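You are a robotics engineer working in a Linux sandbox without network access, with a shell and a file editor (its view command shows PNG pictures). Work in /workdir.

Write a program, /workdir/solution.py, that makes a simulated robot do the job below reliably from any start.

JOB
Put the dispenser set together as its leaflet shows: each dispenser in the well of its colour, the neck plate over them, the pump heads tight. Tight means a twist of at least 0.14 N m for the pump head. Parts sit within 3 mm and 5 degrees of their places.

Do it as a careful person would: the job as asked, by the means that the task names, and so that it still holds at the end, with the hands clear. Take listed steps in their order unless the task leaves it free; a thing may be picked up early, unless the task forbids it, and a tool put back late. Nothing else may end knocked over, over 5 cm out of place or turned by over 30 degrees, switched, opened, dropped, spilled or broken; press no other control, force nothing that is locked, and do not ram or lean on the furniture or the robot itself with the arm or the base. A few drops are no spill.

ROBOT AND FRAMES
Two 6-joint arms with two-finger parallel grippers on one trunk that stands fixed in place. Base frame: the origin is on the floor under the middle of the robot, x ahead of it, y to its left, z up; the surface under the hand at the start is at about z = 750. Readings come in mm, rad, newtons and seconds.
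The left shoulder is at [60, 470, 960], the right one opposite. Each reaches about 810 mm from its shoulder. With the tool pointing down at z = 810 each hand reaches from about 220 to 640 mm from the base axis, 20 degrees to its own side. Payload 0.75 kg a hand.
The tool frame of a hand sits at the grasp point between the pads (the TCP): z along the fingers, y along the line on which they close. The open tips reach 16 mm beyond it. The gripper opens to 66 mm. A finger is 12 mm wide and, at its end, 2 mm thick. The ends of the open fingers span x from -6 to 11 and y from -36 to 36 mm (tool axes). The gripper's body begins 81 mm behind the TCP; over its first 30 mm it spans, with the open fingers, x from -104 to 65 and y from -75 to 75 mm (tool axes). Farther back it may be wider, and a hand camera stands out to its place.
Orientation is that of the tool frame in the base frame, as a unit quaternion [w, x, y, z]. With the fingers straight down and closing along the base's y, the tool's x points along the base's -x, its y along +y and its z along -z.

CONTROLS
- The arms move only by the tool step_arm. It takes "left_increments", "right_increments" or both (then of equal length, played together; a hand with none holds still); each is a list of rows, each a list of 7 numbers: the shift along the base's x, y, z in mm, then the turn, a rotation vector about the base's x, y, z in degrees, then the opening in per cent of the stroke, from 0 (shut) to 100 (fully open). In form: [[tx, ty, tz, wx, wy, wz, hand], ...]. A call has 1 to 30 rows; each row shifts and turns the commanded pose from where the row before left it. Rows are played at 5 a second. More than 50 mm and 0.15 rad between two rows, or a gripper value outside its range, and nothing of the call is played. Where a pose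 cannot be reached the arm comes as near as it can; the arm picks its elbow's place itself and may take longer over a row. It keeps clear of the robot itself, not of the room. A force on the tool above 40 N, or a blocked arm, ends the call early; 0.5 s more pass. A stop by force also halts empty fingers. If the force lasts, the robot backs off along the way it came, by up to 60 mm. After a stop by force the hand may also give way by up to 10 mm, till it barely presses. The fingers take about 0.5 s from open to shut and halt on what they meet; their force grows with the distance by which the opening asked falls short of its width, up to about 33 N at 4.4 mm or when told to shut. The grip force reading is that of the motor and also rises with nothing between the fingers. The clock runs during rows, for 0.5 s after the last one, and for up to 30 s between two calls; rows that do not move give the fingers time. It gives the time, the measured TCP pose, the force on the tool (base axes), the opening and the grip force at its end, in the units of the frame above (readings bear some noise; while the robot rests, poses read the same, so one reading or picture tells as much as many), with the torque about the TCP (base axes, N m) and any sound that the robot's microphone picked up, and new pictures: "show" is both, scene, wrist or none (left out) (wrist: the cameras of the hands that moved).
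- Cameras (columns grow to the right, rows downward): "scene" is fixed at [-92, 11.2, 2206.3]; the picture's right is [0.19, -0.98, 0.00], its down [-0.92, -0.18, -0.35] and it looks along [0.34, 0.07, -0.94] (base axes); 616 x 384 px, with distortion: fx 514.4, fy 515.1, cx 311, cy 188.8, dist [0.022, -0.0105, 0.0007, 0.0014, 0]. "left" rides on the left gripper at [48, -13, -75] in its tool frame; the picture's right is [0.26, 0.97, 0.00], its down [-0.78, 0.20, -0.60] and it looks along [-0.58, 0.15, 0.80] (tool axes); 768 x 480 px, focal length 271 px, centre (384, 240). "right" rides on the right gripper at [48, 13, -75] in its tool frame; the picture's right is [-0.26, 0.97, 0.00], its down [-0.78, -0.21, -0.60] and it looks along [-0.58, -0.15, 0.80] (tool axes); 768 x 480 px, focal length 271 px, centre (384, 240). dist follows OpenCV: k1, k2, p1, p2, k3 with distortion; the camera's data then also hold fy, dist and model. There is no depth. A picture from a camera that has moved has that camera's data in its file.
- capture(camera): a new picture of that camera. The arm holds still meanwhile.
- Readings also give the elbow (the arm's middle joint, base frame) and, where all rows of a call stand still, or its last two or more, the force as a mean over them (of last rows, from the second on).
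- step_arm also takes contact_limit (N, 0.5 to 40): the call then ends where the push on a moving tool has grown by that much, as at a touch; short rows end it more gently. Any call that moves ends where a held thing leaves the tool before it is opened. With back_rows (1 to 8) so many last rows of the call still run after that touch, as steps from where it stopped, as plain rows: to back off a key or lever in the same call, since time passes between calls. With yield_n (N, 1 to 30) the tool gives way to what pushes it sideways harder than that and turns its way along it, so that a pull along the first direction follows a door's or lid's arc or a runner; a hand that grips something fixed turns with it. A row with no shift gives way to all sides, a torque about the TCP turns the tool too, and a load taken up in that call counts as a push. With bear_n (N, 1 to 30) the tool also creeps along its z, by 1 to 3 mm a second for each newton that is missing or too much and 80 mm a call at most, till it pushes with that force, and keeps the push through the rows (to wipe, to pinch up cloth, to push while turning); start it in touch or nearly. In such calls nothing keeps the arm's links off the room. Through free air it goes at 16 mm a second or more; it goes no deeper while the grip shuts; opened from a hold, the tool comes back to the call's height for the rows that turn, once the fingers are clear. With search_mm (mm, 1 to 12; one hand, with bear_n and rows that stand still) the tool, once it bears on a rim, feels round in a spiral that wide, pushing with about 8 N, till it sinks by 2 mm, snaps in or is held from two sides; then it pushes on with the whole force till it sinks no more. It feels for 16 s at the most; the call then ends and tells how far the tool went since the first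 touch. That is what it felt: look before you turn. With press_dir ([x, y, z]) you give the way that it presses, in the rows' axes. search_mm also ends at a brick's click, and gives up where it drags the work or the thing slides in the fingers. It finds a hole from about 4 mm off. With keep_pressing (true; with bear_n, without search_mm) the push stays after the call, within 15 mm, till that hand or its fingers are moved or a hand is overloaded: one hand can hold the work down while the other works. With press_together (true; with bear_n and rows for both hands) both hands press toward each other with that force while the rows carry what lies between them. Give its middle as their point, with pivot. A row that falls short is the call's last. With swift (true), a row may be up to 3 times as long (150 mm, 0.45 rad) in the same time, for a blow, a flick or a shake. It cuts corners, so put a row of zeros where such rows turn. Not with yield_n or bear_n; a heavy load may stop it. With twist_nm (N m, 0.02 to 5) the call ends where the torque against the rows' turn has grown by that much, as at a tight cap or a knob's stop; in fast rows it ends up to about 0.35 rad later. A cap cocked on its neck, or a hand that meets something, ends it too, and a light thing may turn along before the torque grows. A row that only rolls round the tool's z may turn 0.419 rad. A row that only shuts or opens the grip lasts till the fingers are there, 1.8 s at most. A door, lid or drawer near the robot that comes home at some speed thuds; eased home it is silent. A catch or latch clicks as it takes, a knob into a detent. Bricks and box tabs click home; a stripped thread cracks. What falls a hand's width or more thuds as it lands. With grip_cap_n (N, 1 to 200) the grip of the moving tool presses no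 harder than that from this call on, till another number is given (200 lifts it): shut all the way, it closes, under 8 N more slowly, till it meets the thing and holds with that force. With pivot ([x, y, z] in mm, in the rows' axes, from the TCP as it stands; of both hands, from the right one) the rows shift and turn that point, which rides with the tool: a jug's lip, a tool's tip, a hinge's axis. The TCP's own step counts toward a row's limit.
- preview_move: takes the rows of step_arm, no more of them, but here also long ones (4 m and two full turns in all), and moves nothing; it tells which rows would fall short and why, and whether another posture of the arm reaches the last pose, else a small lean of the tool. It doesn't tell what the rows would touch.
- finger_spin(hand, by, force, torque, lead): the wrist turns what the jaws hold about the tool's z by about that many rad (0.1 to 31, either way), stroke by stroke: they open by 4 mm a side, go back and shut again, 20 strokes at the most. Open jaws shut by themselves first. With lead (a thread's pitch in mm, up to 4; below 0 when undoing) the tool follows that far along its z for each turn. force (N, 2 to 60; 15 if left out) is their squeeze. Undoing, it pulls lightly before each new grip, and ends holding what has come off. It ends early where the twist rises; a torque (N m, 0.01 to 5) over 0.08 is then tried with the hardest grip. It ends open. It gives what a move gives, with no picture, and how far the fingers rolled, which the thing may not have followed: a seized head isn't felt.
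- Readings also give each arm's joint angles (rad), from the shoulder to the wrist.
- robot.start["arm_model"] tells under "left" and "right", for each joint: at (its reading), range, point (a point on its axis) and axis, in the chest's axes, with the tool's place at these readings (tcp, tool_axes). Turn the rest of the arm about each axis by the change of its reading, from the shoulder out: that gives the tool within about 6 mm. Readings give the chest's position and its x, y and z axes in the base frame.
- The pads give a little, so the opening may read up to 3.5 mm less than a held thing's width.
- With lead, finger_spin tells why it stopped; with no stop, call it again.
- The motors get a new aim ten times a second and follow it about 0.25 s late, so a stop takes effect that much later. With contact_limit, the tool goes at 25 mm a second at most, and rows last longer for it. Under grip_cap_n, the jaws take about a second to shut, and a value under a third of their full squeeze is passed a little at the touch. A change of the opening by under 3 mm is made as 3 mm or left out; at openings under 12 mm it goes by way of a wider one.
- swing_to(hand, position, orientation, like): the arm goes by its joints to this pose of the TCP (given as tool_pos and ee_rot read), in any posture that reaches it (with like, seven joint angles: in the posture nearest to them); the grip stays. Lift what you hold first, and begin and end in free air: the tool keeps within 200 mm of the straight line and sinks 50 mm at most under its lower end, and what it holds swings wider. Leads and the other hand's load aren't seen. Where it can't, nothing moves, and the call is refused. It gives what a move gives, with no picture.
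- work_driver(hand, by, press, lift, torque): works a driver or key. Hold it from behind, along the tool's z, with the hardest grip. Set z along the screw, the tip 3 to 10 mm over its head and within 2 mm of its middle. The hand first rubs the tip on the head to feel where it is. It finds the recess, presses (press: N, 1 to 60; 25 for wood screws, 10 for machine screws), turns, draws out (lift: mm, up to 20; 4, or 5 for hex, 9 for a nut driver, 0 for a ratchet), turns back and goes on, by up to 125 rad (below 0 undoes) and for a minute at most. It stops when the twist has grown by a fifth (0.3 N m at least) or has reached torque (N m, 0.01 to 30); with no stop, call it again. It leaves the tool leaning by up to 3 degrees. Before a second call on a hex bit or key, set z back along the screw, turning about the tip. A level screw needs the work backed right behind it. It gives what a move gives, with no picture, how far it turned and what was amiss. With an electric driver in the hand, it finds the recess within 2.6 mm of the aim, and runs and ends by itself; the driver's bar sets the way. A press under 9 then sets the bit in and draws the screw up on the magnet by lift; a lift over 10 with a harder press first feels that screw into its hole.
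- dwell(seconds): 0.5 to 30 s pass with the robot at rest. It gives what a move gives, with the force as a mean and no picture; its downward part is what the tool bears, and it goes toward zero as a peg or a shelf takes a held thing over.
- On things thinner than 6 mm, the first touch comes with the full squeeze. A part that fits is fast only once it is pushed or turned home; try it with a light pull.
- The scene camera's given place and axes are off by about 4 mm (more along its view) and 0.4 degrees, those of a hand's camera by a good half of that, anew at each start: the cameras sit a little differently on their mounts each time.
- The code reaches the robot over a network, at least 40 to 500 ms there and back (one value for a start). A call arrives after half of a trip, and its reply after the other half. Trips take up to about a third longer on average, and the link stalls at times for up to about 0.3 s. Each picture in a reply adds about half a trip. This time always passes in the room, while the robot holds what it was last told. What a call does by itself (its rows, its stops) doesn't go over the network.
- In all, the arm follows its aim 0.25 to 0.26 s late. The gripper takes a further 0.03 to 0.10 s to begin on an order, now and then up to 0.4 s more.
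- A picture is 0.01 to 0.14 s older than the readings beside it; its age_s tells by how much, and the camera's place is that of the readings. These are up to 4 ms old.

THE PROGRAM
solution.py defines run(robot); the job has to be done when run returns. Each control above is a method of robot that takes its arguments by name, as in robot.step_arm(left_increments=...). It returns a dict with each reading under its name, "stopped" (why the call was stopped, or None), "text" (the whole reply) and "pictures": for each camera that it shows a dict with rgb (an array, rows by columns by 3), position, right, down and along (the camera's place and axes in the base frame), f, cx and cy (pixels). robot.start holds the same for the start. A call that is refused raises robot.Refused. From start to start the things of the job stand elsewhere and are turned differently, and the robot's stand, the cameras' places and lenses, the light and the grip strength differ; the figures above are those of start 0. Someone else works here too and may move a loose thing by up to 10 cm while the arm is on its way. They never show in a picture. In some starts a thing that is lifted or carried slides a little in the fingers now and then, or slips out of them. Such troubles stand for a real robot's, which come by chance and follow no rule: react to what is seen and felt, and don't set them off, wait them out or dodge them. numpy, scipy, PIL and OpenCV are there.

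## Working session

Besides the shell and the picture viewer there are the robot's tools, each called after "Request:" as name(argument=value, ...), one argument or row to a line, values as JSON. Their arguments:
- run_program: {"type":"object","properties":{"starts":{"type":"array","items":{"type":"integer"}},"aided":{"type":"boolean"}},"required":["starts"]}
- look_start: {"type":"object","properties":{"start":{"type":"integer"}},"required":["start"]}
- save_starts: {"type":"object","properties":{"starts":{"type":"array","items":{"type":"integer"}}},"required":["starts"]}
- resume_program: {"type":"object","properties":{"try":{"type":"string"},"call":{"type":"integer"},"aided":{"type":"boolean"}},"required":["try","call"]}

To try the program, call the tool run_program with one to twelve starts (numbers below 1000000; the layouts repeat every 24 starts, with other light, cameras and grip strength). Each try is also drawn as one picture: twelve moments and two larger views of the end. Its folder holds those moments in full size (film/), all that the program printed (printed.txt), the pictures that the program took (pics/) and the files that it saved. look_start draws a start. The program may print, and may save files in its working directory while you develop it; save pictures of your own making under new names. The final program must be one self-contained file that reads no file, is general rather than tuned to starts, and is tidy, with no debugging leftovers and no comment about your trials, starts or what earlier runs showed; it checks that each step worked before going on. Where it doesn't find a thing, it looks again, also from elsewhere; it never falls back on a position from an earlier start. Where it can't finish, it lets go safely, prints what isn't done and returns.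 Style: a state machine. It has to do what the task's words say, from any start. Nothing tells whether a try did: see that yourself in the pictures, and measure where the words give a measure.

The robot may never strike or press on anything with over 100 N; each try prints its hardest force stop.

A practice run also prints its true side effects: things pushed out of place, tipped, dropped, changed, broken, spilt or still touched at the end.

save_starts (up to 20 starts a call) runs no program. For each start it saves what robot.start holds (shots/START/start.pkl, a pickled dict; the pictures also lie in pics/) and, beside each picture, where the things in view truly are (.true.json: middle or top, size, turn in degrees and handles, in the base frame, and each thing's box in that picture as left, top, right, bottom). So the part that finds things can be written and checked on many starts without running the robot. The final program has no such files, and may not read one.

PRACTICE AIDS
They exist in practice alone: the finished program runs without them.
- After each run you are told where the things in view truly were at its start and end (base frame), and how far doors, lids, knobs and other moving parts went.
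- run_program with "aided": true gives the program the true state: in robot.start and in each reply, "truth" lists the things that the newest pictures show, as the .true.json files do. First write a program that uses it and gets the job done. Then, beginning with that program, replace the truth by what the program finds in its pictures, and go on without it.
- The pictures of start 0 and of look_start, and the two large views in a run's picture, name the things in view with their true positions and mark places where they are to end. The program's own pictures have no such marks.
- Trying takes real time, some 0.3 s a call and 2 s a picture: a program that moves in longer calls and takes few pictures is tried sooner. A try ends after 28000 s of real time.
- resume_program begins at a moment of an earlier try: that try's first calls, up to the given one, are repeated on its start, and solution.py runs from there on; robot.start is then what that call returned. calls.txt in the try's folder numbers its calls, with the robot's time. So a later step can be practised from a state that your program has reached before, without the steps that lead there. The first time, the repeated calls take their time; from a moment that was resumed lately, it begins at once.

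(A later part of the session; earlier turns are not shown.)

```bash
cd /workdir && cat src/g_find.py src/h_room.py src/i_arm.py
```

```text
# ----------------------------------------------------------- finding parts


class Hull:
    """For each point over the table, the share of the pictures that show a tint there."""

    CORNER, CELL, SHAPE = np.array([160.0, -500.0, TABLE_Z]), 4.0, (156, 270, 48)

    def __init__(self, views, tint, bodies):
        total, count = np.zeros((2, *self.SHAPE[::-1]), np.float32)
        for view in views:
            cover = np.where(view.clear > 0, 0, 1e4).astype(np.float32)
            skins = [apply(body.pose, skin(solid, 30)[:, :3]) for body in bodies for solid in body.solids]
            for points in sorted(skins, key=lambda p: p[:, 2].max()):
                if points[:, 2].max() > TABLE_Z + 22:
                    shadow = cv2.convexHull(view.project(points).astype(np.int32))
                    cv2.fillConvexPoly(cover, shadow, points[:, 2].max())
            image = np.dstack([view.tint(tint), np.where(view.clear > 0, 1e4 - cover, 0)])
            lens = np.array([[view.f, 0, view.centre[0]], [0, view.f, view.centre[1]], [0, 0, 1]])
            for level in range(self.SHAPE[2]):
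                corner = self.CORNER + self.CELL * level * Z
                plane = lens @ view.camera[:3, :3].T @ np.c_[self.CELL * X, self.CELL * Y, corner - view.eye]
                flat = cv2.warpPerspective(image, plane, self.SHAPE[:2], flags=cv2.WARP_INVERSE_MAP)
                seen = 1e4 - flat[..., 1] < corner[2]
                total[level] += seen * flat[..., 0]
                count[level] += seen
        self.share = np.pad((total / (count + 1)).T[1:-1, 1:-1, 1:-1], 1)

    def at(self, points):
        cells = np.clip((points - self.CORNER) / self.CELL + 0.5, 0, np.array(self.SHAPE) - 1).astype(int)
        return self.share[cells[..., 0], cells[..., 1], cells[..., 2]]

    def draw(self, count, random, allowed):
        """Random points, mostly where the tint is strong."""
        points = self.CORNER + self.CELL * np.argwhere(self.share >= 0.4 * self.share.max())
        odds = self.at(points).astype(float) ** 4 * allowed(points) + 1e-12
        return random.choice(points, count, p=odds / odds.sum())


def guesses(part, hulls, allowed, random):
    """Poses of a resting part at which its marks match the pictures, the best first."""
    def score(poses):
        lowest = apply(poses, part.corners[::3])[..., 2].min(-1) - TABLE_Z
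        lean = np.arccos(abs(poses[..., 2, :3]).max(-1).clip(0, 1)) * (not isinstance(part, Pump))
        return likeness(part, hulls, poses) - 0.01 * abs(lowest - lowest.clip(-2, 12)).clip(0, 15) - 0.3 * lean

    count, (tint, _, points) = 30000, part.marks[0]
    turn, roll, odd = random.uniform(-np.pi, np.pi, (3, count))
    tip = np.choose(np.arange(count) % 4, [0, np.pi / 2, np.pi / 2, odd] if part.extent[2] > part.extent[0]
                    else [0, 0, 0, odd / 6])
    level = np.array([0, 0, 1]) if isinstance(part, Board) else np.ones(3)
    axes = spin(2, turn) @ spin(1, tip * level[0]) @ spin(2, roll * (not isinstance(part, Bottle)))
    poses = pose(hulls[tint].draw(count, random, allowed), axes) @ pose(-random.choice(points[:, :3], count))
    if isinstance(part, Board):
        poses[:, 2, 3] = TABLE_Z + 8
    poses = distinct(poses[np.argsort(-score(poses))[:6000]], 15, 25 * DEG, 100)
    for scale in np.geomspace(1, 0.15, 12):
        steps = random.normal(size=(len(poses), 24, 6)) * random.uniform(0, scale, (len(poses), 24, 6))
        steps[:, 0] = 0
        radii = np.sqrt(np.sum(part.extent ** 2) - part.extent ** 2)
        turns = rot((steps[..., 3:] * level * 16 / radii).reshape(-1, 3)).reshape(-1, 24, 3, 3)
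        tries = poses[:, None] @ pose(steps[..., :3] * (part.extent / 2.5).clip(8, 30) * [1, 1, level[0]], turns)
        poses = tries[np.arange(len(tries)), score(tries).argmax(1)]
    scores = score(poses) * allowed(poses[:, :3, 3])
    return distinct(poses[np.argsort(-scores)[:np.sum(scores > 0.22)]], 14, 30 * DEG, 12)


def likeness(part, hulls, poses):
    return sum(weight * hulls[tint].at(apply(poses, points[:, :3])).mean(-1) for tint, weight, points in part.marks)


def distinct(poses, shift, turn, count):
    """The first poses that differ in place or in the way of their z and x."""
    kept = []
    while len(poses) and len(kept) < count:
        kept.append(poses[0])
        poses = poses[(norm(poses[:, :3, 3] - poses[0, :3, 3], axis=1) > shift)
                      | (angle(poses[:, :3, 2], poses[0, :3, 2]) > turn)]
    return np.array(kept)


def nearest(views, part, bodies, count=8):
    """The views that show the most of a part."""
    points = apply(part.pose, part.balls[::5, :3])
    sizes = np.array([view.sees(points, bodies).mean() / norm(view.eye - part.place) for view in views])
    return [views[i] for i in np.argsort(-sizes)[:count] if sizes[i] > 0.2 * sizes.max()]


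def find_nozzle(pump, views, bodies):
    """Rolls a pump head that fits otherwise to where its nozzle shows as a thin dark-grey bar."""
    rolls = pump.pose @ pose(axes=spin(2, np.arange(0, 360, 5) * DEG))
    points = apply(rolls, lattice((13, 16, 19, 22), [0], (37, 43, 49))).reshape(len(rolls), 4, 3, 3)
    trunk = Body(pump.solids[:-1], pump.pose)
    total, count = np.zeros((2, len(rolls)))
    for view in views:
        shades = np.log(view.sample(points)[0] + 8)
        shades -= 0.7 * shades.mean(-1, keepdims=True)
        below, on, above = np.moveaxis(shades, 2, 0)
        ridge = norm(on - below, axis=-1) + norm(on - above, axis=-1) - norm(above - below, axis=-1)
        seen = view.sees(points[:, :, 1].reshape(-1, 3), [trunk, *bodies]).reshape(ridge.shape)
        total += (np.minimum(ridge, 0.4) * seen).sum(1)
        count += seen.sum(1)
    pump.pose = rolls[ndimage.gaussian_filter1d(total / (count + 4), 1, mode="wrap").argmax()]


def search(part, views, bodies, allowed):
    """Twins of the part wherever the pictures show it, the likeliest first."""
    hulls = {tint: Hull(views, tint, bodies) for tint in {mark[0] for mark in part.marks}}
    finds = []
    for guess in guesses(part, hulls, allowed, np.random.default_rng(len(views))):
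        chosen = nearest(views, part.at(guess), bodies)
        for turn in part.ALIKE:
            twin = part.at(guess @ turn)
            quality = fit(twin, chosen, bodies, freedom(4, 250 / max(part.extent)))
            if quality > 0.35:
                if isinstance(part, Pump):
                    find_nozzle(twin, chosen, bodies)
                quality = fit(twin, chosen, bodies, freedom(3, 150 / max(part.extent)))
            twin.q, twin.s = quality, likeness(part, hulls, twin.pose)  # DEV
            finds.append(((quality > FAIR) * (quality + 0.5 * likeness(part, hulls, twin.pose)), twin))
        if max(merit for merit, _ in finds) > 1.0 and not isinstance(part, Pump):
            break
    return [twin for merit, twin in sorted(finds, key=lambda find: -find[0]) if merit > 0.78]


# -------------------------------------------------------------- the room

# Heights of the parts' origins over the caddy's when they sit; a pump head before it is screwed down.
SEAT_HEIGHT = {Bottle: 43.0, Plate: 79.0, Pump: 84.0}
THREAD_PITCH, THREAD_TURNS = 3.0, 2


class Room:
    """What is known of the things on the table, and how much space they leave."""

    def __init__(self):
        self.board, self.caddy, self.plate = Board(), Caddy(), Plate()
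        self.bottles = [Bottle(colour) for colour in COLOURS]
        self.pumps = [Pump() for _ in WELLS]
        self.pieces = [*self.bottles, self.plate, *self.pumps]
        self.parts = [self.board, self.caddy, *self.pieces]
        self.terrain = Terrain()
        self.unsure = True

    def known(self, *but):
        return [part for part in self.parts if part.pose is not None and part not in but]

    def seats(self, part):
        """The poses at which a piece sits in the set, whether they are free or not."""
        wells, count = {Bottle: ([part.well], 4), Plate: ([0], 2), Pump: (WELLS, 24)}[type(part)]
        return self.caddy.pose @ np.array([pose([x, 0, SEAT_HEIGHT[type(part)]], spin(2, 2 * np.pi * k / count))
                                           for x in wells for k in range(count)])

    def seat(self, part):
        """The seat nearest to the piece."""
        return min(self.seats(part), key=lambda seat: norm(gap(part.pose, seat) * [1, 1, 1, 10, 10, 10]))

    def sits(self, part):
        """Whether a piece is in its seat; for a pump head, whether it is straight on a thread."""
        if part.pose is None or self.caddy.pose is None:
            return False
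        off = gap(self.seat(part), part.pose)
        if isinstance(part, Pump):
            return norm(off[:2]) < 3.5 and -9 < off[2] < 3.5 and norm(off[3:5]) < 6 * DEG
        return norm(off[:2]) < 3.5 and abs(off[2]) < 3 and norm(off[3:]) < 4.5 * DEG

    def on_neck(self, part):
        """Whether a piece is a pump head with its tube in a bottle, be it straight or cocked on the rim."""
        if not isinstance(part, Pump) or part.pose is None or self.caddy.pose is None:
            return False
        off = gap(self.seat(part), part.pose)
        return norm(off[:2]) < 7 and -9 < off[2] < 14 and norm(off[3:5]) < 22 * DEG

    def assembly(self):
        return [self.caddy, *[part for part in self.pieces if self.sits(part) or self.on_neck(part)]]

    def loose(self):
        return [part for part in self.pieces if part.pose is not None and not self.sits(part) and not self.on_neck(part)]

    def move_assembly(self, where):
        motion = where @ inv(self.caddy.pose)
        for part in self.assembly():
            part.pose = motion @ part.pose

    def height(self, points):
        """How far points are over the board or table, or, while unsure, over what may stand there."""
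        if self.unsure:
            return points[..., 2] - (TABLE_Z + 135)
        local = apply(inv(self.board.pose), points)
        return local[..., 2] + np.clip((abs(local[..., :2]) - self.board.extent[:2]).max(-1) - 3, 0, 8)

    def space(self, tools, balls, bodies, grazing=False):
        """The least distance from everything of balls that ride on each tool pose.

        When grazing, mere points may come close to the board and table.
        """
        points = apply(tools, balls[:, :3])
        height = self.height(points) * np.where(grazing & (balls[:, 3] == 0), 60, 1)
        distance = np.minimum(height, self.terrain.distance(points))
        for body in [PLATFORM, *bodies]:
            distance = np.minimum(distance, (body.block if body is self.board else body).distance(points))
        return (distance - balls[:, 3]).min(-1)

    def arm_space(self, side, joints, balls, bodies, grazing=False):
        """The same for arm postures, with the forearm."""
        tools, points, axes = chain(side, joints)
        forearms = pose(points[..., 2, :], frame(axes[..., 3, :], axes[..., 2, :]))
        sleeve = np.array([(0, 0, z, 45) for z in np.linspace(0, FOREARM, 7)])
        return np.minimum(self.space(tools, balls, bodies, grazing), self.space(forearms, sleeve, bodies))


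# ---------------------------------------------------------------- the arms

BLOCKED = 8.0  # how far the aim may run on while the hand stands
CARE = np.array([1, 1, 0.45, 45, 45, 45])  # how much the errors of a pose count
APPROACH = 50.0  # how far behind a grasp the straight approach begins
RELEASE = 12.0  # how much wider the fingers open to let go


class Setback(Exception):
    """A step did not work out, so that the robot has to look and think again."""


class Arm:
    """Moves one arm in the room's true frame, and keeps its readings.

    A joint sticks till its aim leads it by its friction; lead tells, from -1
    to 1, how much of that dead band each joint's aim has taken up.
    """

    def __init__(self, robot, side, calibration, room):
        self.robot, self.side, self.calibration, self.room = robot, side, calibration, room
        self.note(robot.start)
        self.lead, self.asked_opening = np.zeros(6), FULL_OPENING
        self.other = self.load = self.hold = self.mount = None
        self.claims, self.goal = [], self.read
        self.random = np.random.default_rng(SIDES.index(side))

    def note(self, reply):
        def get(key):
            return np.array(reply[f"{self.side}_{key}"], float)

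        joints = np.delete(get("joint angles"), 2)
        joints[[0, 3, 5]] *= -SIGN[self.side]
        self.read = pose(get("tool_pos"), forward(self.side, joints)[:3, :3])
        self.force, self.torque, self.opening = get("contact_force"), get("ft_torque"), float(get("opening"))

    @property
    def tool(self):
        return self.calibration.true_tool(self.side, self.read)

    @property
    def joints(self):
        return inverse(self.side, self.tool)

    def bodies(self):
        return arm_bodies(self.side, self.tool, self.opening)

    def balls(self):
        load = [carried(self.hold, self.load.balls)] if self.load else []
        return np.vstack([hand_balls(self.opening), *load])

    def obstacles(self):
        """The parts, and the other arm both where it is and where it is about to go."""
        claimed = [body for tool in self.other.claims for body in arm_bodies(self.other.side, tool, FULL_OPENING)]
        return self.room.known(self.load) + self.other.bodies() + claimed

    def view(self, picture):
        view = View(self.side, picture, self.read, self.opening, self.other.bodies(), self.calibration)
        self.mount = view.mount
        return view

    def look(self):
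        return self.view(self.robot.capture(camera=self.side)["pictures"][self.side])

    def play(self, changes):
        """Plays rows that change the joints' aims, each counted from now."""
        before = inverse(self.side, self.read)
        aim = before + (self.lead - SAG) * friction(self.side, before)
        rows = [[*step[:3], *step[3:] / DEG, 100 * self.asked_opening / FULL_OPENING]
                for step in itertools.starmap(gap, itertools.pairwise(forward(self.side, [aim, *(aim + changes)])))]
        for start in range(0, len(rows), 30):
            reply = self.robot.step_arm(**{self.side + "_increments": np.array(rows[start:start + 30]).tolist()})
            self.note(reply)
            if self.load:
                self.load.pose = self.tool @ self.hold
            if reply["stopped"]:
                self.lead = SAG.clip(0, 1)
                raise Setback(f"the {self.side} arm was stopped: {reply['stopped']}")
        moved = inverse(self.side, self.read) - before
        self.lead = np.where(moved * np.sign(changes[-1]) > 0.012, np.sign(moved),
                             np.clip(self.lead + (changes[-1] - moved) / friction(self.side, before), -1, 1))

    def grip(self, opening):
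        self.asked_opening = min(opening, FULL_OPENING)
        self.play(np.zeros((3, 6)))

    def take_up(self, change):
        """Most of the dead band that the joints' aims have to cross to make a change."""
        band = friction(self.side, self.joints)
        return 0.8 * band * (np.sign(change) - self.lead) * np.clip(abs(change) / 0.004 - 0.5, 0, 1)

    def miss(self, tool):
        """The weighted error, at the load's lower end if there is one, and how the joints change it."""
        tip = apply(self.hold, self.load.TIP * Z) if self.load else np.zeros(3)
        return CARE * gap(self.tool @ pose(tip), tool @ pose(tip)), CARE[:, None] * jacobian(self.side, self.joints, tip)

    def way_to(self, tool):
        """The joints' change to a pose nearby; the jerky shoulder and elbow are not stirred for a trifle."""
        change, rates = inverse(self.side, tool) - self.joints, self.miss(tool)[1]
        jerks, ways = 0.8 - 0.4 * np.sign(change) * self.lead, []
        for spared in ([], [1], [2], [1, 2]):
            used = np.delete(np.arange(6), spared)
            way = np.zeros(6)
            way[used] = np.linalg.lstsq(rates[:, used], rates @ change)[0]
            ways.append((norm(rates @ (change - way)) - jerks[spared].sum(), way))
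        return min(ways, key=lambda item: item[0])[1]

    def glide(self, tool, stride=15.0, tolerance=1.1):
        """Goes straight to a pose, making up for the soft joints; gives the distance left.

        It ends early where something is in the way, and never stays pressing on that.
        """
        if slack(self.side, tool) < -0.03:
            raise Setback("a pose is out of reach")
        start = self.goal if norm(self.miss(self.goal)[0]) < 3 else self.tool
        way, strain, self.goal = gap(start, tool), np.zeros(6), tool
        count = int(size(way) / stride) + 1
        for done in range(count + 6):
            if norm(self.miss(tool)[0]) < tolerance:
                break
            change = self.way_to(nudged(start, way * min((done + 1) / count, 1))) * (1 if done < count else 0.8)
            before, rates = self.joints, jacobian(self.side, self.joints)[:3]
            asked, rows = rates @ change, int(max(norm(rates @ change) / 7, abs(change).max() / 0.06)) + 1
            self.play(self.take_up(change) + np.outer(np.arange(1, rows + 1) / rows, change))
            missed = change - (self.joints - before)
            strain = missed + strain * (rates @ missed @ asked > 0.5 * asked @ asked)
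            if rates @ strain @ unit(asked) > BLOCKED:
                break
        if norm(self.miss(tool)[0]) > tolerance and norm(jacobian(self.side, self.joints)[:3] @ strain) > 3:
            self.play(-np.outer((0.5, 1), strain))
        return norm(gap(self.tool, tool)[:3])

    def follow(self, postures):
        """Swings through free air, straight in the joints from each posture to the next."""
        pace = 0.6 if self.load else 1.0
        for posture in postures:
            start = self.joints
            change = posture - start
            bands = friction(self.side, start), friction(self.side, posture)
            change += (np.clip(change / 0.01, -0.8, 0.8) - SAG) * bands[1] - (self.lead - SAG) * bands[0]
            for count in itertools.count(2):
                shares = (1 - np.cos(np.linspace(0, np.pi, count + 1))) / 2
                path = forward(self.side, start + np.outer(shares, change))
                turns = rotvec(path[1:, :3, :3] @ path[:-1, :3, :3].transpose(0, 2, 1))
                if (norm(np.diff(path[:, :3, 3], axis=0), axis=1).max() < 45 * pace
                        and norm(turns, axis=1).max() < 0.14
                        and np.diff(shares).max() * abs(change).max() < 0.2):
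                    break
            self.play(np.outer([*shares[1:], 1], change))
            if norm(gap(self.tool, forward(self.side, posture))[:3]) > 25:
                raise Setback("the arm did not get to the end of its way")

    def route(self, goal, margin=25.0):
        """Postures that lead to the goal's through free air, or None."""
        start, balls, bodies = self.joints, self.balls(), self.obstacles()

        def free(a, b):
            count = int(np.sum(abs(b - a) * [600, 600, 450, 220, 220, 100]) / 25) + 2
            postures = a + np.outer(np.linspace(0, 1, count), b - a)
            if leeway(postures).min() < min(leeway(start), leeway(goal), 0.05):
                return False
            space = self.room.arm_space(self.side, postures, balls, bodies)
            ramp = np.arange(count) * 2.0
            return np.all(space >= np.minimum(margin, np.minimum(space[0] + ramp, space[-1] + ramp[::-1]) - 3))

        def raised(posture):
            lift = self.random.normal(0, 0.12, 6) - self.random.uniform(0, 1) * np.array([0, 0.6, 0.2, 0, 0, 0])
            return np.clip(posture + lift, LOWEST + 0.08, HIGHEST - 0.08)

        for attempt in range(60):
            stops = [[], [raised((start + goal) / 2)], [raised(start), raised(goal)]][attempt and 1 + attempt // 4 % 2]
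            if stops and self.room.arm_space(self.side, np.array(stops), balls, bodies).min() < margin:
                continue
            if all(itertools.starmap(free, itertools.pairwise([start, *stops, goal]))):
                return [*stops, goal]
        return None

    def roomy(self, tool):
        """The lowest pose over the given one from which the arm can swing freely."""
        inward = unit((SHOULDER[self.side] - tool[:3, 3]) * [1, 1, 0])
        tools = shifted(tool, np.array([rise * (Z + lean * inward) for rise in range(0, 140, 15) for lean in (0, 0.25)]))
        space = self.room.space(tools, self.balls(), self.obstacles())
        return tools[np.argmax(np.where(slack(self.side, tools) > 0.03, np.minimum(space, 25), -np.inf))]

    def withdraw(self):
        above = self.roomy(self.tool)
        if size(gap(self.tool, above)) > 1:
            self.glide(above, stride=25, tolerance=4)

    def travel(self, tool, tolerance=2.0):
        self.withdraw()
        above = self.roomy(tool)
        postures = slack(self.side, above) > 0 and self.route(inverse(self.side, above))
        if not postures:
            raise Setback("no free way for the arm")
        self.follow(postures)
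        self.glide(above, tolerance=2 * tolerance)
        self.glide(tool, stride=20, tolerance=tolerance)

    def park(self):
        rest = pose([270, 400 * SIGN[self.side], 1080], DOWN)
        if norm(gap(self.tool, rest)[:3]) > 60:
            self.travel(rest, tolerance=20)

    def take(self, part, width):
        """Shuts the fingers on a part, which slides to the middle between them."""
        self.grip(0)
        if not width - 4.5 < self.opening < width + 3:
            raise Setback(f"the fingers did not close on the {part.name}")
        self.load, self.hold = part, inv(self.tool) @ part.pose
        self.hold[1, 3] = 0

    def holding(self):
        return self.load is not None and self.opening > 2

    def lift(self):
        """Raises the load clear of its place."""
        tools = [shifted(self.tool, rise * Z) for rise in (45, 25, 10, 0)]
        self.glide(max(tools, key=lambda tool: slack(self.side, tool) > 0), tolerance=4)
        self.withdraw()

    def let_go(self):
        """Opens the fingers a little, backs away along them and opens them wide."""
        if self.asked_opening == 0:
            self.grip(self.opening + RELEASE)
        self.load = None
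        ways = [backed(self.tool, APPROACH), shifted(self.tool, 30 * Z), self.tool]
        self.glide(max(ways, key=lambda tool: slack(self.side, tool) > 0), tolerance=4)
        self.withdraw()
        self.grip(FULL_OPENING)
        self.claims = []

    def jiggle(self, width):
        """Shoves what lies loose between the fingers a little to either side."""
        middle, reach = self.goal, (self.opening - width) / 2 + 2.6
        middle = shifted(middle, (self.tool - middle)[2, 3] * Z)
        for shift in (reach, -reach, 0):
            self.glide(middle @ pose(shift * Y), tolerance=1.3)

    def roll(self, turn):
        """Turns clockwise about the tool's axis, sinking with the thread; gives the twist against it."""
        self.goal = self.goal @ pose(turn * THREAD_PITCH / (2 * np.pi) * Z)
        change = 0.5 * self.way_to(self.goal) + turn * np.eye(6)[5]
        self.goal = self.goal @ pose(axes=spin(2, turn))
        self.play(np.outer(np.linspace(0, 1, int(abs(turn) / 0.125) + 2)[1:], change))
        return -self.torque @ self.read[:3, 2]

    def outlooks(self, target, near, far, lowest=45 * DEG, count=1200):
        """Reachable tool poses, with their eyes, that have the target above the fingers in the picture."""
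        draw = self.random.uniform
        rise, turn = np.arcsin(draw(np.sin(lowest), 1, count)), draw(-np.pi, np.pi, count)
        back = (spin(2, turn) @ spin(1, -rise))[..., 0]
        eyes = target + back * draw(near, far, (count, 1))
        ray = np.c_[draw(-0.25, 0.25, count), draw(-0.58, -0.48, count), np.ones(count)]
        axes = frame(-back, self.random.normal(size=(count, 3))) @ frame(ray, Y).transpose(0, 2, 1)
        tools = pose(eyes, axes) @ inv(self.calibration.true_mount(self.side, self.mount))
        keep = (slack(self.side, tools) > 0.1) & (abs(inverse(self.side, tools)[:, 3]) < 1.7)
        return tools[keep], eyes[keep]
```

```bash
cd /workdir && cat src/j_eyes.py src/k_plan.py
```

```text
# ------------------------------------------------------------ looking round


class Eyes:
    """Takes the hand cameras to where they see well, and keeps the room up to date."""

    def __init__(self, arms, room, calibration):
        self.arms, self.room, self.calibration = arms, room, calibration
        self.cloud = None

    def visit(self, arm, tools, merits, margin=30.0):
        """A view from the best of the tool poses that the arm gets to, as a list of one or none."""
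        order = np.argsort(-merits)[:150]
        postures = inverse(arm.side, tools[order])
        free = self.room.arm_space(arm.side, postures, arm.balls(), arm.obstacles()) > margin
        for posture in postures[free][:4]:
            route = arm.route(posture)
            if route:
                arm.follow(route)
                return [arm.look()]
        return []

    def tour(self, targets, origin, near, far):
        """Views from unlike postures of targets on the table's left half, and of their mirror images."""
        views, weights = [], np.array([2, 2, 2, 1, 1.5, 0.7])
        for half in self.arms:
            arm = half.other if half.load else half
            arm.other.park()
            taken = [arm.joints * weights]
            for x, y in targets:
                tools = arm.outlooks(np.r_[origin[:2] + (x, y * SIGN[half.side]), TABLE_Z + 10], near, far)[0][:150]
                distances = cdist(inverse(arm.side, tools) * weights, taken)
                views += self.visit(arm, tools, distances.min(1) - 0.25 * distances[:, -1])
                taken.append(arm.joints * weights)
        return views

    def examine(self, arm, points, bodies, eyes=(), count=1, margin=30.0):
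        """Close views of the points, from directions unlike those of the given eyes and of each other."""
        target, eyes, views = points.mean(0), list(eyes), []
        for _ in range(count):
            tools, spots = arm.outlooks(target, 150, 380, lowest=20 * DEG, count=3000)
            hidden = np.any([body.hides(points, spots[:, None], 1.0)
                             for body in [PLATFORM, *bodies, *arm.other.bodies()]], 0).mean(1)
            sight = target + np.multiply.outer(np.linspace(0.2, 1, 16), spots - target)
            merits = (-3 * hidden - 2 * (self.room.terrain.distance(sight).min(0) < 1)
                      - norm(spots - target, axis=1) / 200 - 0.1 * norm(inverse(arm.side, tools) - arm.joints, axis=1))
            if eyes:
                merits += 2 * np.min([np.sin(angle(spots - target, eye - target)) for eye in eyes], 0).clip(0, 0.8)
            views += self.visit(arm, tools, merits, margin)
            eyes += [view.eye for view in views]
        return views

    def calibrate(self, views):
        for view in views:
            self.calibration.add(view, TABLE_Z + 5)
        self.calibration.solve(TABLE_Z + 5)
        for view in views:
            view.locate(self.calibration)

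    def survey(self, start):
        """Calibrates the arms from high up, finds the board and maps what stands round it."""
        room = self.room
        views = start + self.tour([(330, 230), (500, 230), (520, 60), (400, 0), (330, 60), (420, 150)],
                                  40 * Y, 330, 450)
        self.calibrate(views)
        if self.calibration.doubt > 2 or not self.find([room.board], views):
            raise Setback("the work board was not found")
        triples = self.look_beyond_board()
        close = self.tour_board(mapped_from=triples)
        self.calibrate(close + [triple[1] for triple in triples])
        return views + close + [triple[1] for triple in triples]

    def look_beyond_board(self):
        """Triples of views, a short step apart, of the board's surroundings."""
        shots = {"right": [((0, -360, 20), -300, X), ((150, -150, 100), -190, Y)],
                 "left": [((150, 60, 100), 110, Y), ((170, 370, 140), 330, Y), ((-20, 440, 20), 380, -X)]}
        board, triples = self.room.board.place, []
        for arm in self.arms[::-1]:
            arm.other.park()
            for target, y, across in shots[arm.side]:
                eye = np.array([290, board[1] + y, TABLE_Z + 380])
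                ray = board + target - eye
                tool = pose(eye, frame(ray, np.cross(ray, across)) @ frame([0, -0.55, 1], Y).T) @ inv(arm.mount)
                triples.append([view for x, y in ((-22, 28), (0, 0), (28, 22))
                                for view in self.visit(arm, shifted(tool, [[x, y * SIGN[arm.side], 0]]), np.ones(1), 0)])
        return [triple for triple in triples if len(triple) == 3]

    def tour_board(self, mapped_from=()):
        if mapped_from:
            self.cloud = np.vstack([Terrain.stereo(middle, [a, b]) for a, middle, b in mapped_from])
            self.room.terrain.build(self.cloud, self.room.board, [])
        return self.tour([(-70, 40), (-70, 200), (-30, 290), (60, 270), (130, 150), (60, 30), (0, 160)],
                         self.room.board.place, 220, 340)

    def allowed(self, points):
        """Where a part may be: near the board, and inside nothing else."""
        room = self.room
        if room.board.pose is None:
            return np.ones(len(points), bool)
        free = [body.distance(points) > 2 for body in [PLATFORM, *room.known()] if not isinstance(body, Bottle)]
        return (np.all(free, 0) & (abs(apply(inv(room.board.pose), points))[:, :2] < (430, 280)).all(1)
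                & (room.terrain.distance(points + 25 * Z) > 0) & (PLATFORM.distance(points + 50 * Z) > 15))

    def find(self, parts, views):
        """Searches the pictures for parts that look alike; True if all were found."""
        missing = list(parts)
        while missing:
            placed = []
            for twin in search(missing[0], views, self.room.known(), self.allowed):
                if missing and all(norm(twin.place - other.place) > 24 for other in placed):
                    placed.append(missing.pop())
                    placed[-1].pose = twin.pose
            if not placed:
                return False
        return True

    def refit(self, part, views, play):
        """Fits a part near its pose, which it keeps if it is not there."""
        room, poses = self.room, [part.pose]
        if room.on_neck(part):
            seat = room.seat(part)
            poses += [seat, backed(seat, 5)] + [seat @ pose(7.5 * Z, rot(10 * DEG * axis)) for axis in ring(1, 0, count=6)[:, :3]]
        quality, where = best_fit(part, poses, nearest(views, part, room.known(part)), room.known(part), play)
        if quality > FAIR and part is room.caddy:
            room.move_assembly(pose(where[:3, 3], frame(room.board.pose[:3, 2], where[:3, 1])))
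        elif quality > FAIR:
            part.pose = where
        return quality > FAIR

    def take_stock(self, views):
        """Finds every part that is in no hand: where it last was, else anywhere."""
        room = self.room
        held = [arm.load for arm in self.arms]
        self.refit(room.board, views, freedom(5, 1.5, 1, 0.2))
        for part in room.known(room.board, *held):
            if not self.refit(part, views, freedom(4, 4)):
                part.pose = None
        for group in [*zip(room.bottles), [room.caddy], [room.plate], room.pumps]:
            missing = [part for part in group if part.pose is None]
            if not self.find(missing, views):
                raise Setback(f"a {group[0].name} was not found")
            if room.caddy in missing:
                self.read_labels(views)
        self.cloud = room.terrain.build(self.cloud, room.board, room.known())
        room.unsure = False

    def read_labels(self, views):
        """Tells each bottle its well, by the colours of the caddy's labels."""
        caddy, readings = self.room.caddy, []
        for where in (caddy.pose, caddy.pose @ pose(axes=spin(2, np.pi))):
            points = apply(where, np.vstack([lattice(x + np.arange(-18, 19, 6), [-30.5], (-2, 10)) for x in WELLS]))
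            total, count = np.zeros((3, 3)), np.full((3, 1), 2.0)
            for view in nearest(views, caddy, [], 20):
                if unit(view.eye - caddy.place) @ where[:3, 1] < -0.3:
                    seen = view.sees(points, self.room.known(caddy)).reshape(3, -1, 1)
                    tints = view.pick(np.dstack([view.tint(colour) for colour in COLOURS]), view.project(points))
                    total += (tints.reshape(3, -1, 3) * seen).sum(1)
                    count += seen.sum(1)
            readings += [(np.sort((total / count)[order, range(3)])[1:].prod(), order, where)
                         for order in itertools.permutations(range(3))]
        merit, order, caddy.pose = max(readings, key=lambda reading: reading[0])
        self.label_merit = merit, order  # DEV
        if merit < 0.05:
            caddy.pose = None
            raise Setback("the caddy's labels could not be read")
        for bottle, index in zip(self.room.bottles, order):
            bottle.well = WELLS[index]

    def keep_track(self, views, *needed):
        """Refits what the views show well; a part that has left its place is a setback."""
        room = self.room
        for part in room.known(room.board, *[arm.load for arm in self.arms]):
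            points, others = apply(part.pose, part.balls[::5, :3]), room.known(part)
            good = [view for view in views
                    if view.sees(points, others).mean() > 0.5 and norm(view.eye - part.place) < 380]
            if (len(good) >= 2 or part in needed) and not self.refit(part, views, freedom(3, 3, 1.5, 1.5)):
                raise Setback(f"the {part.name} is not where it was")

    def confirm(self, part, view):
        """A part that the view should show has to be there."""
        others = self.room.known(part)
        if view.sees(apply(part.pose, part.balls[::5, :3]), others).mean() > 0.4:
            if fit(part.at(part.pose), [view], others, freedom(2, 2, 1, 1)) < 0.8 * FAIR:
                raise Setback(f"the {part.name} has been moved")

    def measure_hold(self, arm, views):
        """Finds how the load lies in the fingers, between which it may have slid and swung."""
        part, tool = arm.load, arm.tool
        if not arm.holding():
            raise Setback(f"the {part.name} slipped out of the fingers")
        pad, (x, y, z) = apply(tool, [3.5, 0, 8]), tool[:3, :3].T
        poses = [pose(pad + slide, rot(swing * DEG * y)) @ pose(-pad) @ part.pose
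                 for slide in (0 * x, -10 * Z, 10 * x, -10 * x) for swing in (0, 12, -12, 25, -25, 40, -40)]
        play = np.vstack([np.c_[[3 * x, 3 * z], np.zeros((2, 3))], freedom(1, 1),
                          5 * DEG * np.r_[np.cross(y, part.place - pad), y]])
        quality, where = best_fit(part, poses, views, self.room.known(part), play)
        if quality < 0.9 * FAIR:
            raise Setback(f"the {part.name} does not lie in the fingers as it should")
        part.pose, arm.hold = where, inv(tool) @ where

    def sight_seat(self, part, goal, views):
        """The seat nearest to the goal as the views show it, shifted with the necks that it goes over."""
        room, offsets = self.room, []
        self.keep_track(views, *[room.caddy] * isinstance(part, Bottle))
        seat = room.seat(part.at(goal))
        if isinstance(part, Bottle):
            return seat
        for bottle in room.bottles:
            neck = Neck().at(bottle.pose)
            if (part.at(seat).distance(apply(neck.pose, 40 * Z)[None])[0] < 9
                    and fit(neck, views, room.known(bottle), freedom(1.5, 0.2, 0.7)) > FAIR):
                offsets.append(apply(neck.pose, Neck.TIP * Z) - apply(room.seat(bottle), Neck.TIP * Z))
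        if not offsets:
            self.keep_track(views, room.caddy)
        return shifted(seat, np.mean(offsets, 0)) if offsets else goal

    def inspect(self, arm, part):
        arm.other.park()
        points = apply(part.pose, part.balls[::12, :3])
        views = self.examine(arm, points, self.room.known(part), count=2)
        self.keep_track(views, part)
        return views


# ---------------------------------------------------------------- planning

Move = collections.namedtuple("Move", "merit arm part hold width opening origin goal seating",
                              defaults=[False])

RUN_UP = 8.0  # the drop over which a part is brought into line
UPRIGHT_REACH = 568.0  # how far from its shoulder a hand works well pointing straight down


class Planner:
    """Chooses arms, holds and goals that are in reach and leave the most room."""

    def __init__(self, arms, room):
        self.arms, self.room = arms, room
        self.random = np.random.default_rng(0)
        self.margin = 3.0

    def clearance(self, side, stations, openings, bodies):
        """The room for the hand at all stations of each candidate, or less than none out of reach."""
        least = np.full(len(openings), 30.0)
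        for tools, opening in itertools.product(stations, np.unique(openings)):
            live = (least > 0) & (openings == opening)
            least[live] = np.minimum(least[live], self.room.arm_space(
                side, inverse(side, tools[live]), hand_balls(opening), bodies, grazing=True))
        return least

    def shortlist(self, side, stations, costs, count):
        """Indices of candidates in reach, the cheaper ones more likely, with their merits."""
        joints = inverse(side, np.array(stations))
        ease = leeway(joints).min(0)
        merits = 30 * np.minimum(ease, 0.25) - 3 * (abs(joints[0, :, 3]) - 1.3).clip(0) - costs
        order = np.argsort(-merits + self.random.normal(0, 4, len(ease)))
        order = order[ease[order] > 0.07][:count]
        return order, merits[order]

    def reward(self, space):
        return np.where(space > self.margin, np.interp(space, (0, 3, 7, 20), (-10, 0, 10, 15)), -np.inf)

    def grasps(self, arm, part, exact, bodies):
        """Holds by which the arm can take the part: merits, holds, widths and openings."""
        holds, widths, costs = part.grips(self.random, 6000, exact)
        tools = part.pose @ inv(holds)
        costs = costs + 1e3 * (tools[:, 2, 2] > -0.3)
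        order, merits = self.shortlist(arm.side, [tools, backed(tools, APPROACH), shifted(tools, 45 * Z)], costs, 300)
        holds, widths, tools = holds[order], widths[order], tools[order]
        spare = self.random.choice((9.0, 14.0, 20.0), len(order))
        openings = np.minimum(widths + spare, FULL_OPENING)
        stations = [backed(tools, distance) for distance in (0, 15, 32, APPROACH)]
        merits += self.reward(self.clearance(arm.side, stations, openings, bodies)) + 0.4 * (openings - widths)
        for width in np.unique(widths):
            balls = hand_balls(width)
            pinched = np.min([part.distance(apply(t, balls[:, :3])) - 2 * balls[:, 3].clip(0, 4)
                              for t in stations[:2]], (0, 2)) < -0.5
            merits[pinched & (widths == width)] = -np.inf
        good = merits > -100
        return merits[good], holds[good], widths[good], openings[good]

    def best_move(self, arm, part, grasps, goals, bonus, rise, bodies):
        """The best pairing of a grasp with a goal, or None."""
        merits, holds, widths, openings = grasps
        grasp, goal = np.indices((len(holds), len(goals))).reshape(2, -1)
        tools = goals[goal] @ inv(holds[grasp])
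        stations = np.array([tools, backed(tools, 20), backed(tools, APPROACH),
                             shifted(tools, rise / 2 * Z), shifted(tools, rise * Z)])
        order, merits = self.shortlist(arm.side, stations[::2], -merits[grasp] - bonus[goal], 200)
        merits += self.reward(np.minimum(
            self.clearance(arm.side, stations[:3, order], (widths[grasp[order]] + RELEASE).clip(0, FULL_OPENING), bodies),
            self.clearance(arm.side, stations[3:, order], widths[grasp[order]], bodies)))
        if not np.any(merits > -np.inf):
            return None
        i, j = grasp[order[merits.argmax()]], goal[order[merits.argmax()]]
        return Move(merits.max(), arm, part, holds[i], widths[i], openings[i], part.pose, goals[j])

    def carry(self, part, goals, bonus, rise, exact, start=None):
        """The best way for either arm to bring a part, from its pose or the one given, to a goal."""
        bodies, moves = self.room.known(part), []
        holders = [arm for arm in self.arms if arm.load is part and start is None]
        for arm in holders or self.arms:
            if holders:
                grasps = np.zeros(1), arm.hold[None], *np.full((2, 1), arm.opening)
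            else:
                grasps = self.grasps(arm, part if start is None else part.at(start), exact, bodies)
            moves.append(self.best_move(arm, part, grasps, goals, bonus, rise, bodies))
        return best_of(moves)

    def to_seat(self, part, start=None):
        seats = self.room.seats(part)
        for other in self.room.pumps if isinstance(part, Pump) else []:
            if other is not part:
                seats = seats[norm(seats[:, :3, 3] - other.place, axis=1) > 30]
        move = self.carry(part, seats, np.zeros(len(seats)), part.STOPS[0] + RUN_UP, True, start)
        return move and move._replace(seating=True)

    def on_board(self, part, axes, rim, count):
        """Random poses of a part resting on the board with the given axes, turned any way."""
        board = self.room.board
        turned = pose(axes=spin(2, self.random.uniform(-np.pi, np.pi, count)) @ axes, place=np.zeros((count, 3)))
        points = apply(turned, part.corners)
        limit = board.extent[:2] - rim
        low, high = -limit - points[..., :2].min(1), limit - points[..., :2].max(1)
        places = np.c_[low + (high - low) * self.random.random((count, 2)), -points[..., 2].min(1)]
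        return board.pose @ shifted(turned, places)

    def aside(self, part, onward):
        """A move to a free spot on the board; if onward, one from where the part can go to its seat."""
        room, axes = self.room, np.eye(3)
        if isinstance(part, Pump):
            axes = spin(1, -np.pi / 2) @ spin(2, -heading(part.pose[2]))
        spots = self.on_board(part, axes, 25 if isinstance(part, Pump) else 10, 1500)
        space = room.space(shifted(spots, 3 * Z), part.balls[::3], room.known(part), grazing=True)
        far = np.min([stretch(side, spots[:, :3, 3]) for side in SIDES], 0)
        bonus = 0.5 * space.clip(0, 50) - 0.1 * (far - 520).clip(0) - 1e3 * (space < 12)
        order = np.argsort(-bonus)[:min(120, np.sum(bonus > -100))]
        spots, bonus = spots[order], bonus[order]
        for _ in range(4):
            move = self.carry(part, spots, bonus, 30, False)
            if not move or not onward or self.to_seat(part, move.goal):
                return move
            bonus -= 20 * (norm(spots[:, :3, 3] - move.goal[:3, 3], axis=1) < 30)
        return None

    def overreach(self, caddies):
        """By how much the farthest well lies beyond the reach of an upright hand."""
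        wells = apply(caddies, lattice(WELLS, [0], [0]))
        return np.min([stretch(side, wells) for side in SIDES], 0).max(-1) - UPRIGHT_REACH

    def slides(self):
        """Poses of the caddy with all wells in reach, the handiest first, and their merits."""
        room, caddy = self.room, self.room.caddy
        goals = self.on_board(caddy, np.eye(3), 6, 40000)
        goals = goals[self.overreach(goals) < -8]
        wells = apply(goals, lattice(WELLS, [0], [100]))
        bonus = (-0.08 * norm(wells - apply(caddy.pose, lattice(WELLS, [0], [100])), axis=2).max(1)
                 - 0.2 * self.overreach(goals).clip(-25) + 0.1 * room.terrain.distance(wells).min(1).clip(0, 130)
                 - 0.1 * np.max([stretch(side, wells) for side in SIDES], (0, 2)).clip(690))
        order = np.argsort(-bonus)[:150]
        return goals[order], bonus[order]

    def swept(self, goal):
        """The caddy's poses on its way to a goal."""
        start = self.room.caddy.pose
        return np.array([nudged(start, share * gap(start, goal)) for share in np.linspace(0.1, 1, 10)])

    def slide(self):
        """A move that draws the set over the board into reach."""
        room, (goals, bonus) = self.room, self.slides()
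        others = room.known(*room.assembly())
        space = np.array([room.space(shifted(self.swept(goal), 5 * Z), room.caddy.balls, others, grazing=True)
                          for goal in goals]).reshape(-1, 10)
        free = (space > np.linspace(-2, 12, 10)).all(1)
        return self.carry(room.caddy, goals[free], (bonus + 0.2 * space[:, -1].clip(0, 45))[free], 0, True)

    def with_load(self, move):
        """The move again, else one aside, for the part as it now lies in the fingers; or None."""
        for self.margin in (3.0, 0.5):
            again = (self.to_seat(move.part) if move.seating
                     else self.carry(move.part, move.goal[None], np.zeros(1), 30, False))
            if again:
                return again
        return self.aside(move.part, False)

    def screwing_grasp(self, arm, pump):
        """The upright tool pose round a collar, clear of the nozzle, that leaves the longest stroke."""
        turns = heading(pump.pose[:3, 0]) + np.add.outer((0, 180), (-20, -10, 0, 10, 20)).ravel() * DEG
        collar = apply(pump.pose, 16 * Z) if self.room.sits(pump) else apply(self.room.seat(pump), 22 * Z)
        tools = pose(collar + 9 * Z, spin(2, turns) @ DOWN)
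        rolls = inverse(arm.side, tools)[:, 5]
        return tools[np.argmin(np.where(rolls > LOWEST[5] + 0.12, rolls, np.inf))]

    def burdens(self, part):
        """The loose pieces that lie on or over a part."""
        def over(other):
            points = apply(other.pose, other.balls[:, :3])
            return any(part.distance(points - drop * Z).min() < min(part.distance(points).min() - 1, 1)
                       for drop in (3, 7, 12, 18, 24, 30))

        return [other for other in self.room.loose() if other.place[2] > part.place[2] and over(other)]

    def neighbours(self, part, poses):
        """The other loose pieces close to a part at any of the poses, the closest first."""
        points = apply(poses, part.balls[:, :3])
        near = {other: other.distance(points).min() for other in self.room.loose() if other is not part}
        return sorted((other for other in near if near[other] < 60), key=near.get)

    def options(self):
        """Moves that bring the job on, from the most direct to those that only make room."""
        room = self.room
        loose = room.loose()
        due = [part for part in loose if type(part) is type(loose[0])]
        if all(isinstance(part, Pump) for part in loose) and self.overreach(room.caddy.pose) > 0:
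            yield self.slide()
            for goal in self.slides()[0][:1]:
                for other in self.neighbours(room.caddy, self.swept(goal)):
                    yield self.aside(other, False)
            return
        if isinstance(due[0], Bottle):
            side = min(SIDES, key=lambda side: sum(stretch(side, part.place) for part in due))
            due.sort(key=lambda part: -stretch(side, room.seat(part)[:3, 3]))
        free = [part for part in due if not self.burdens(part)]
        if isinstance(due[0], Pump):
            yield best_of(map(self.to_seat, free))
        for part in free:
            yield self.to_seat(part) or self.aside(part, True)
        for part in due:
            for other in self.burdens(part) or self.neighbours(part, part.pose):
                yield self.aside(other, False)

    def next_move(self):
        for self.margin in (3.0, 3.0, 0.5):
            for move in filter(None, self.options()):
                return move
        raise Setback("no part can be moved safely")


def best_of(moves):
    return max(filter(None, moves), key=lambda move: move.merit, default=None)
```

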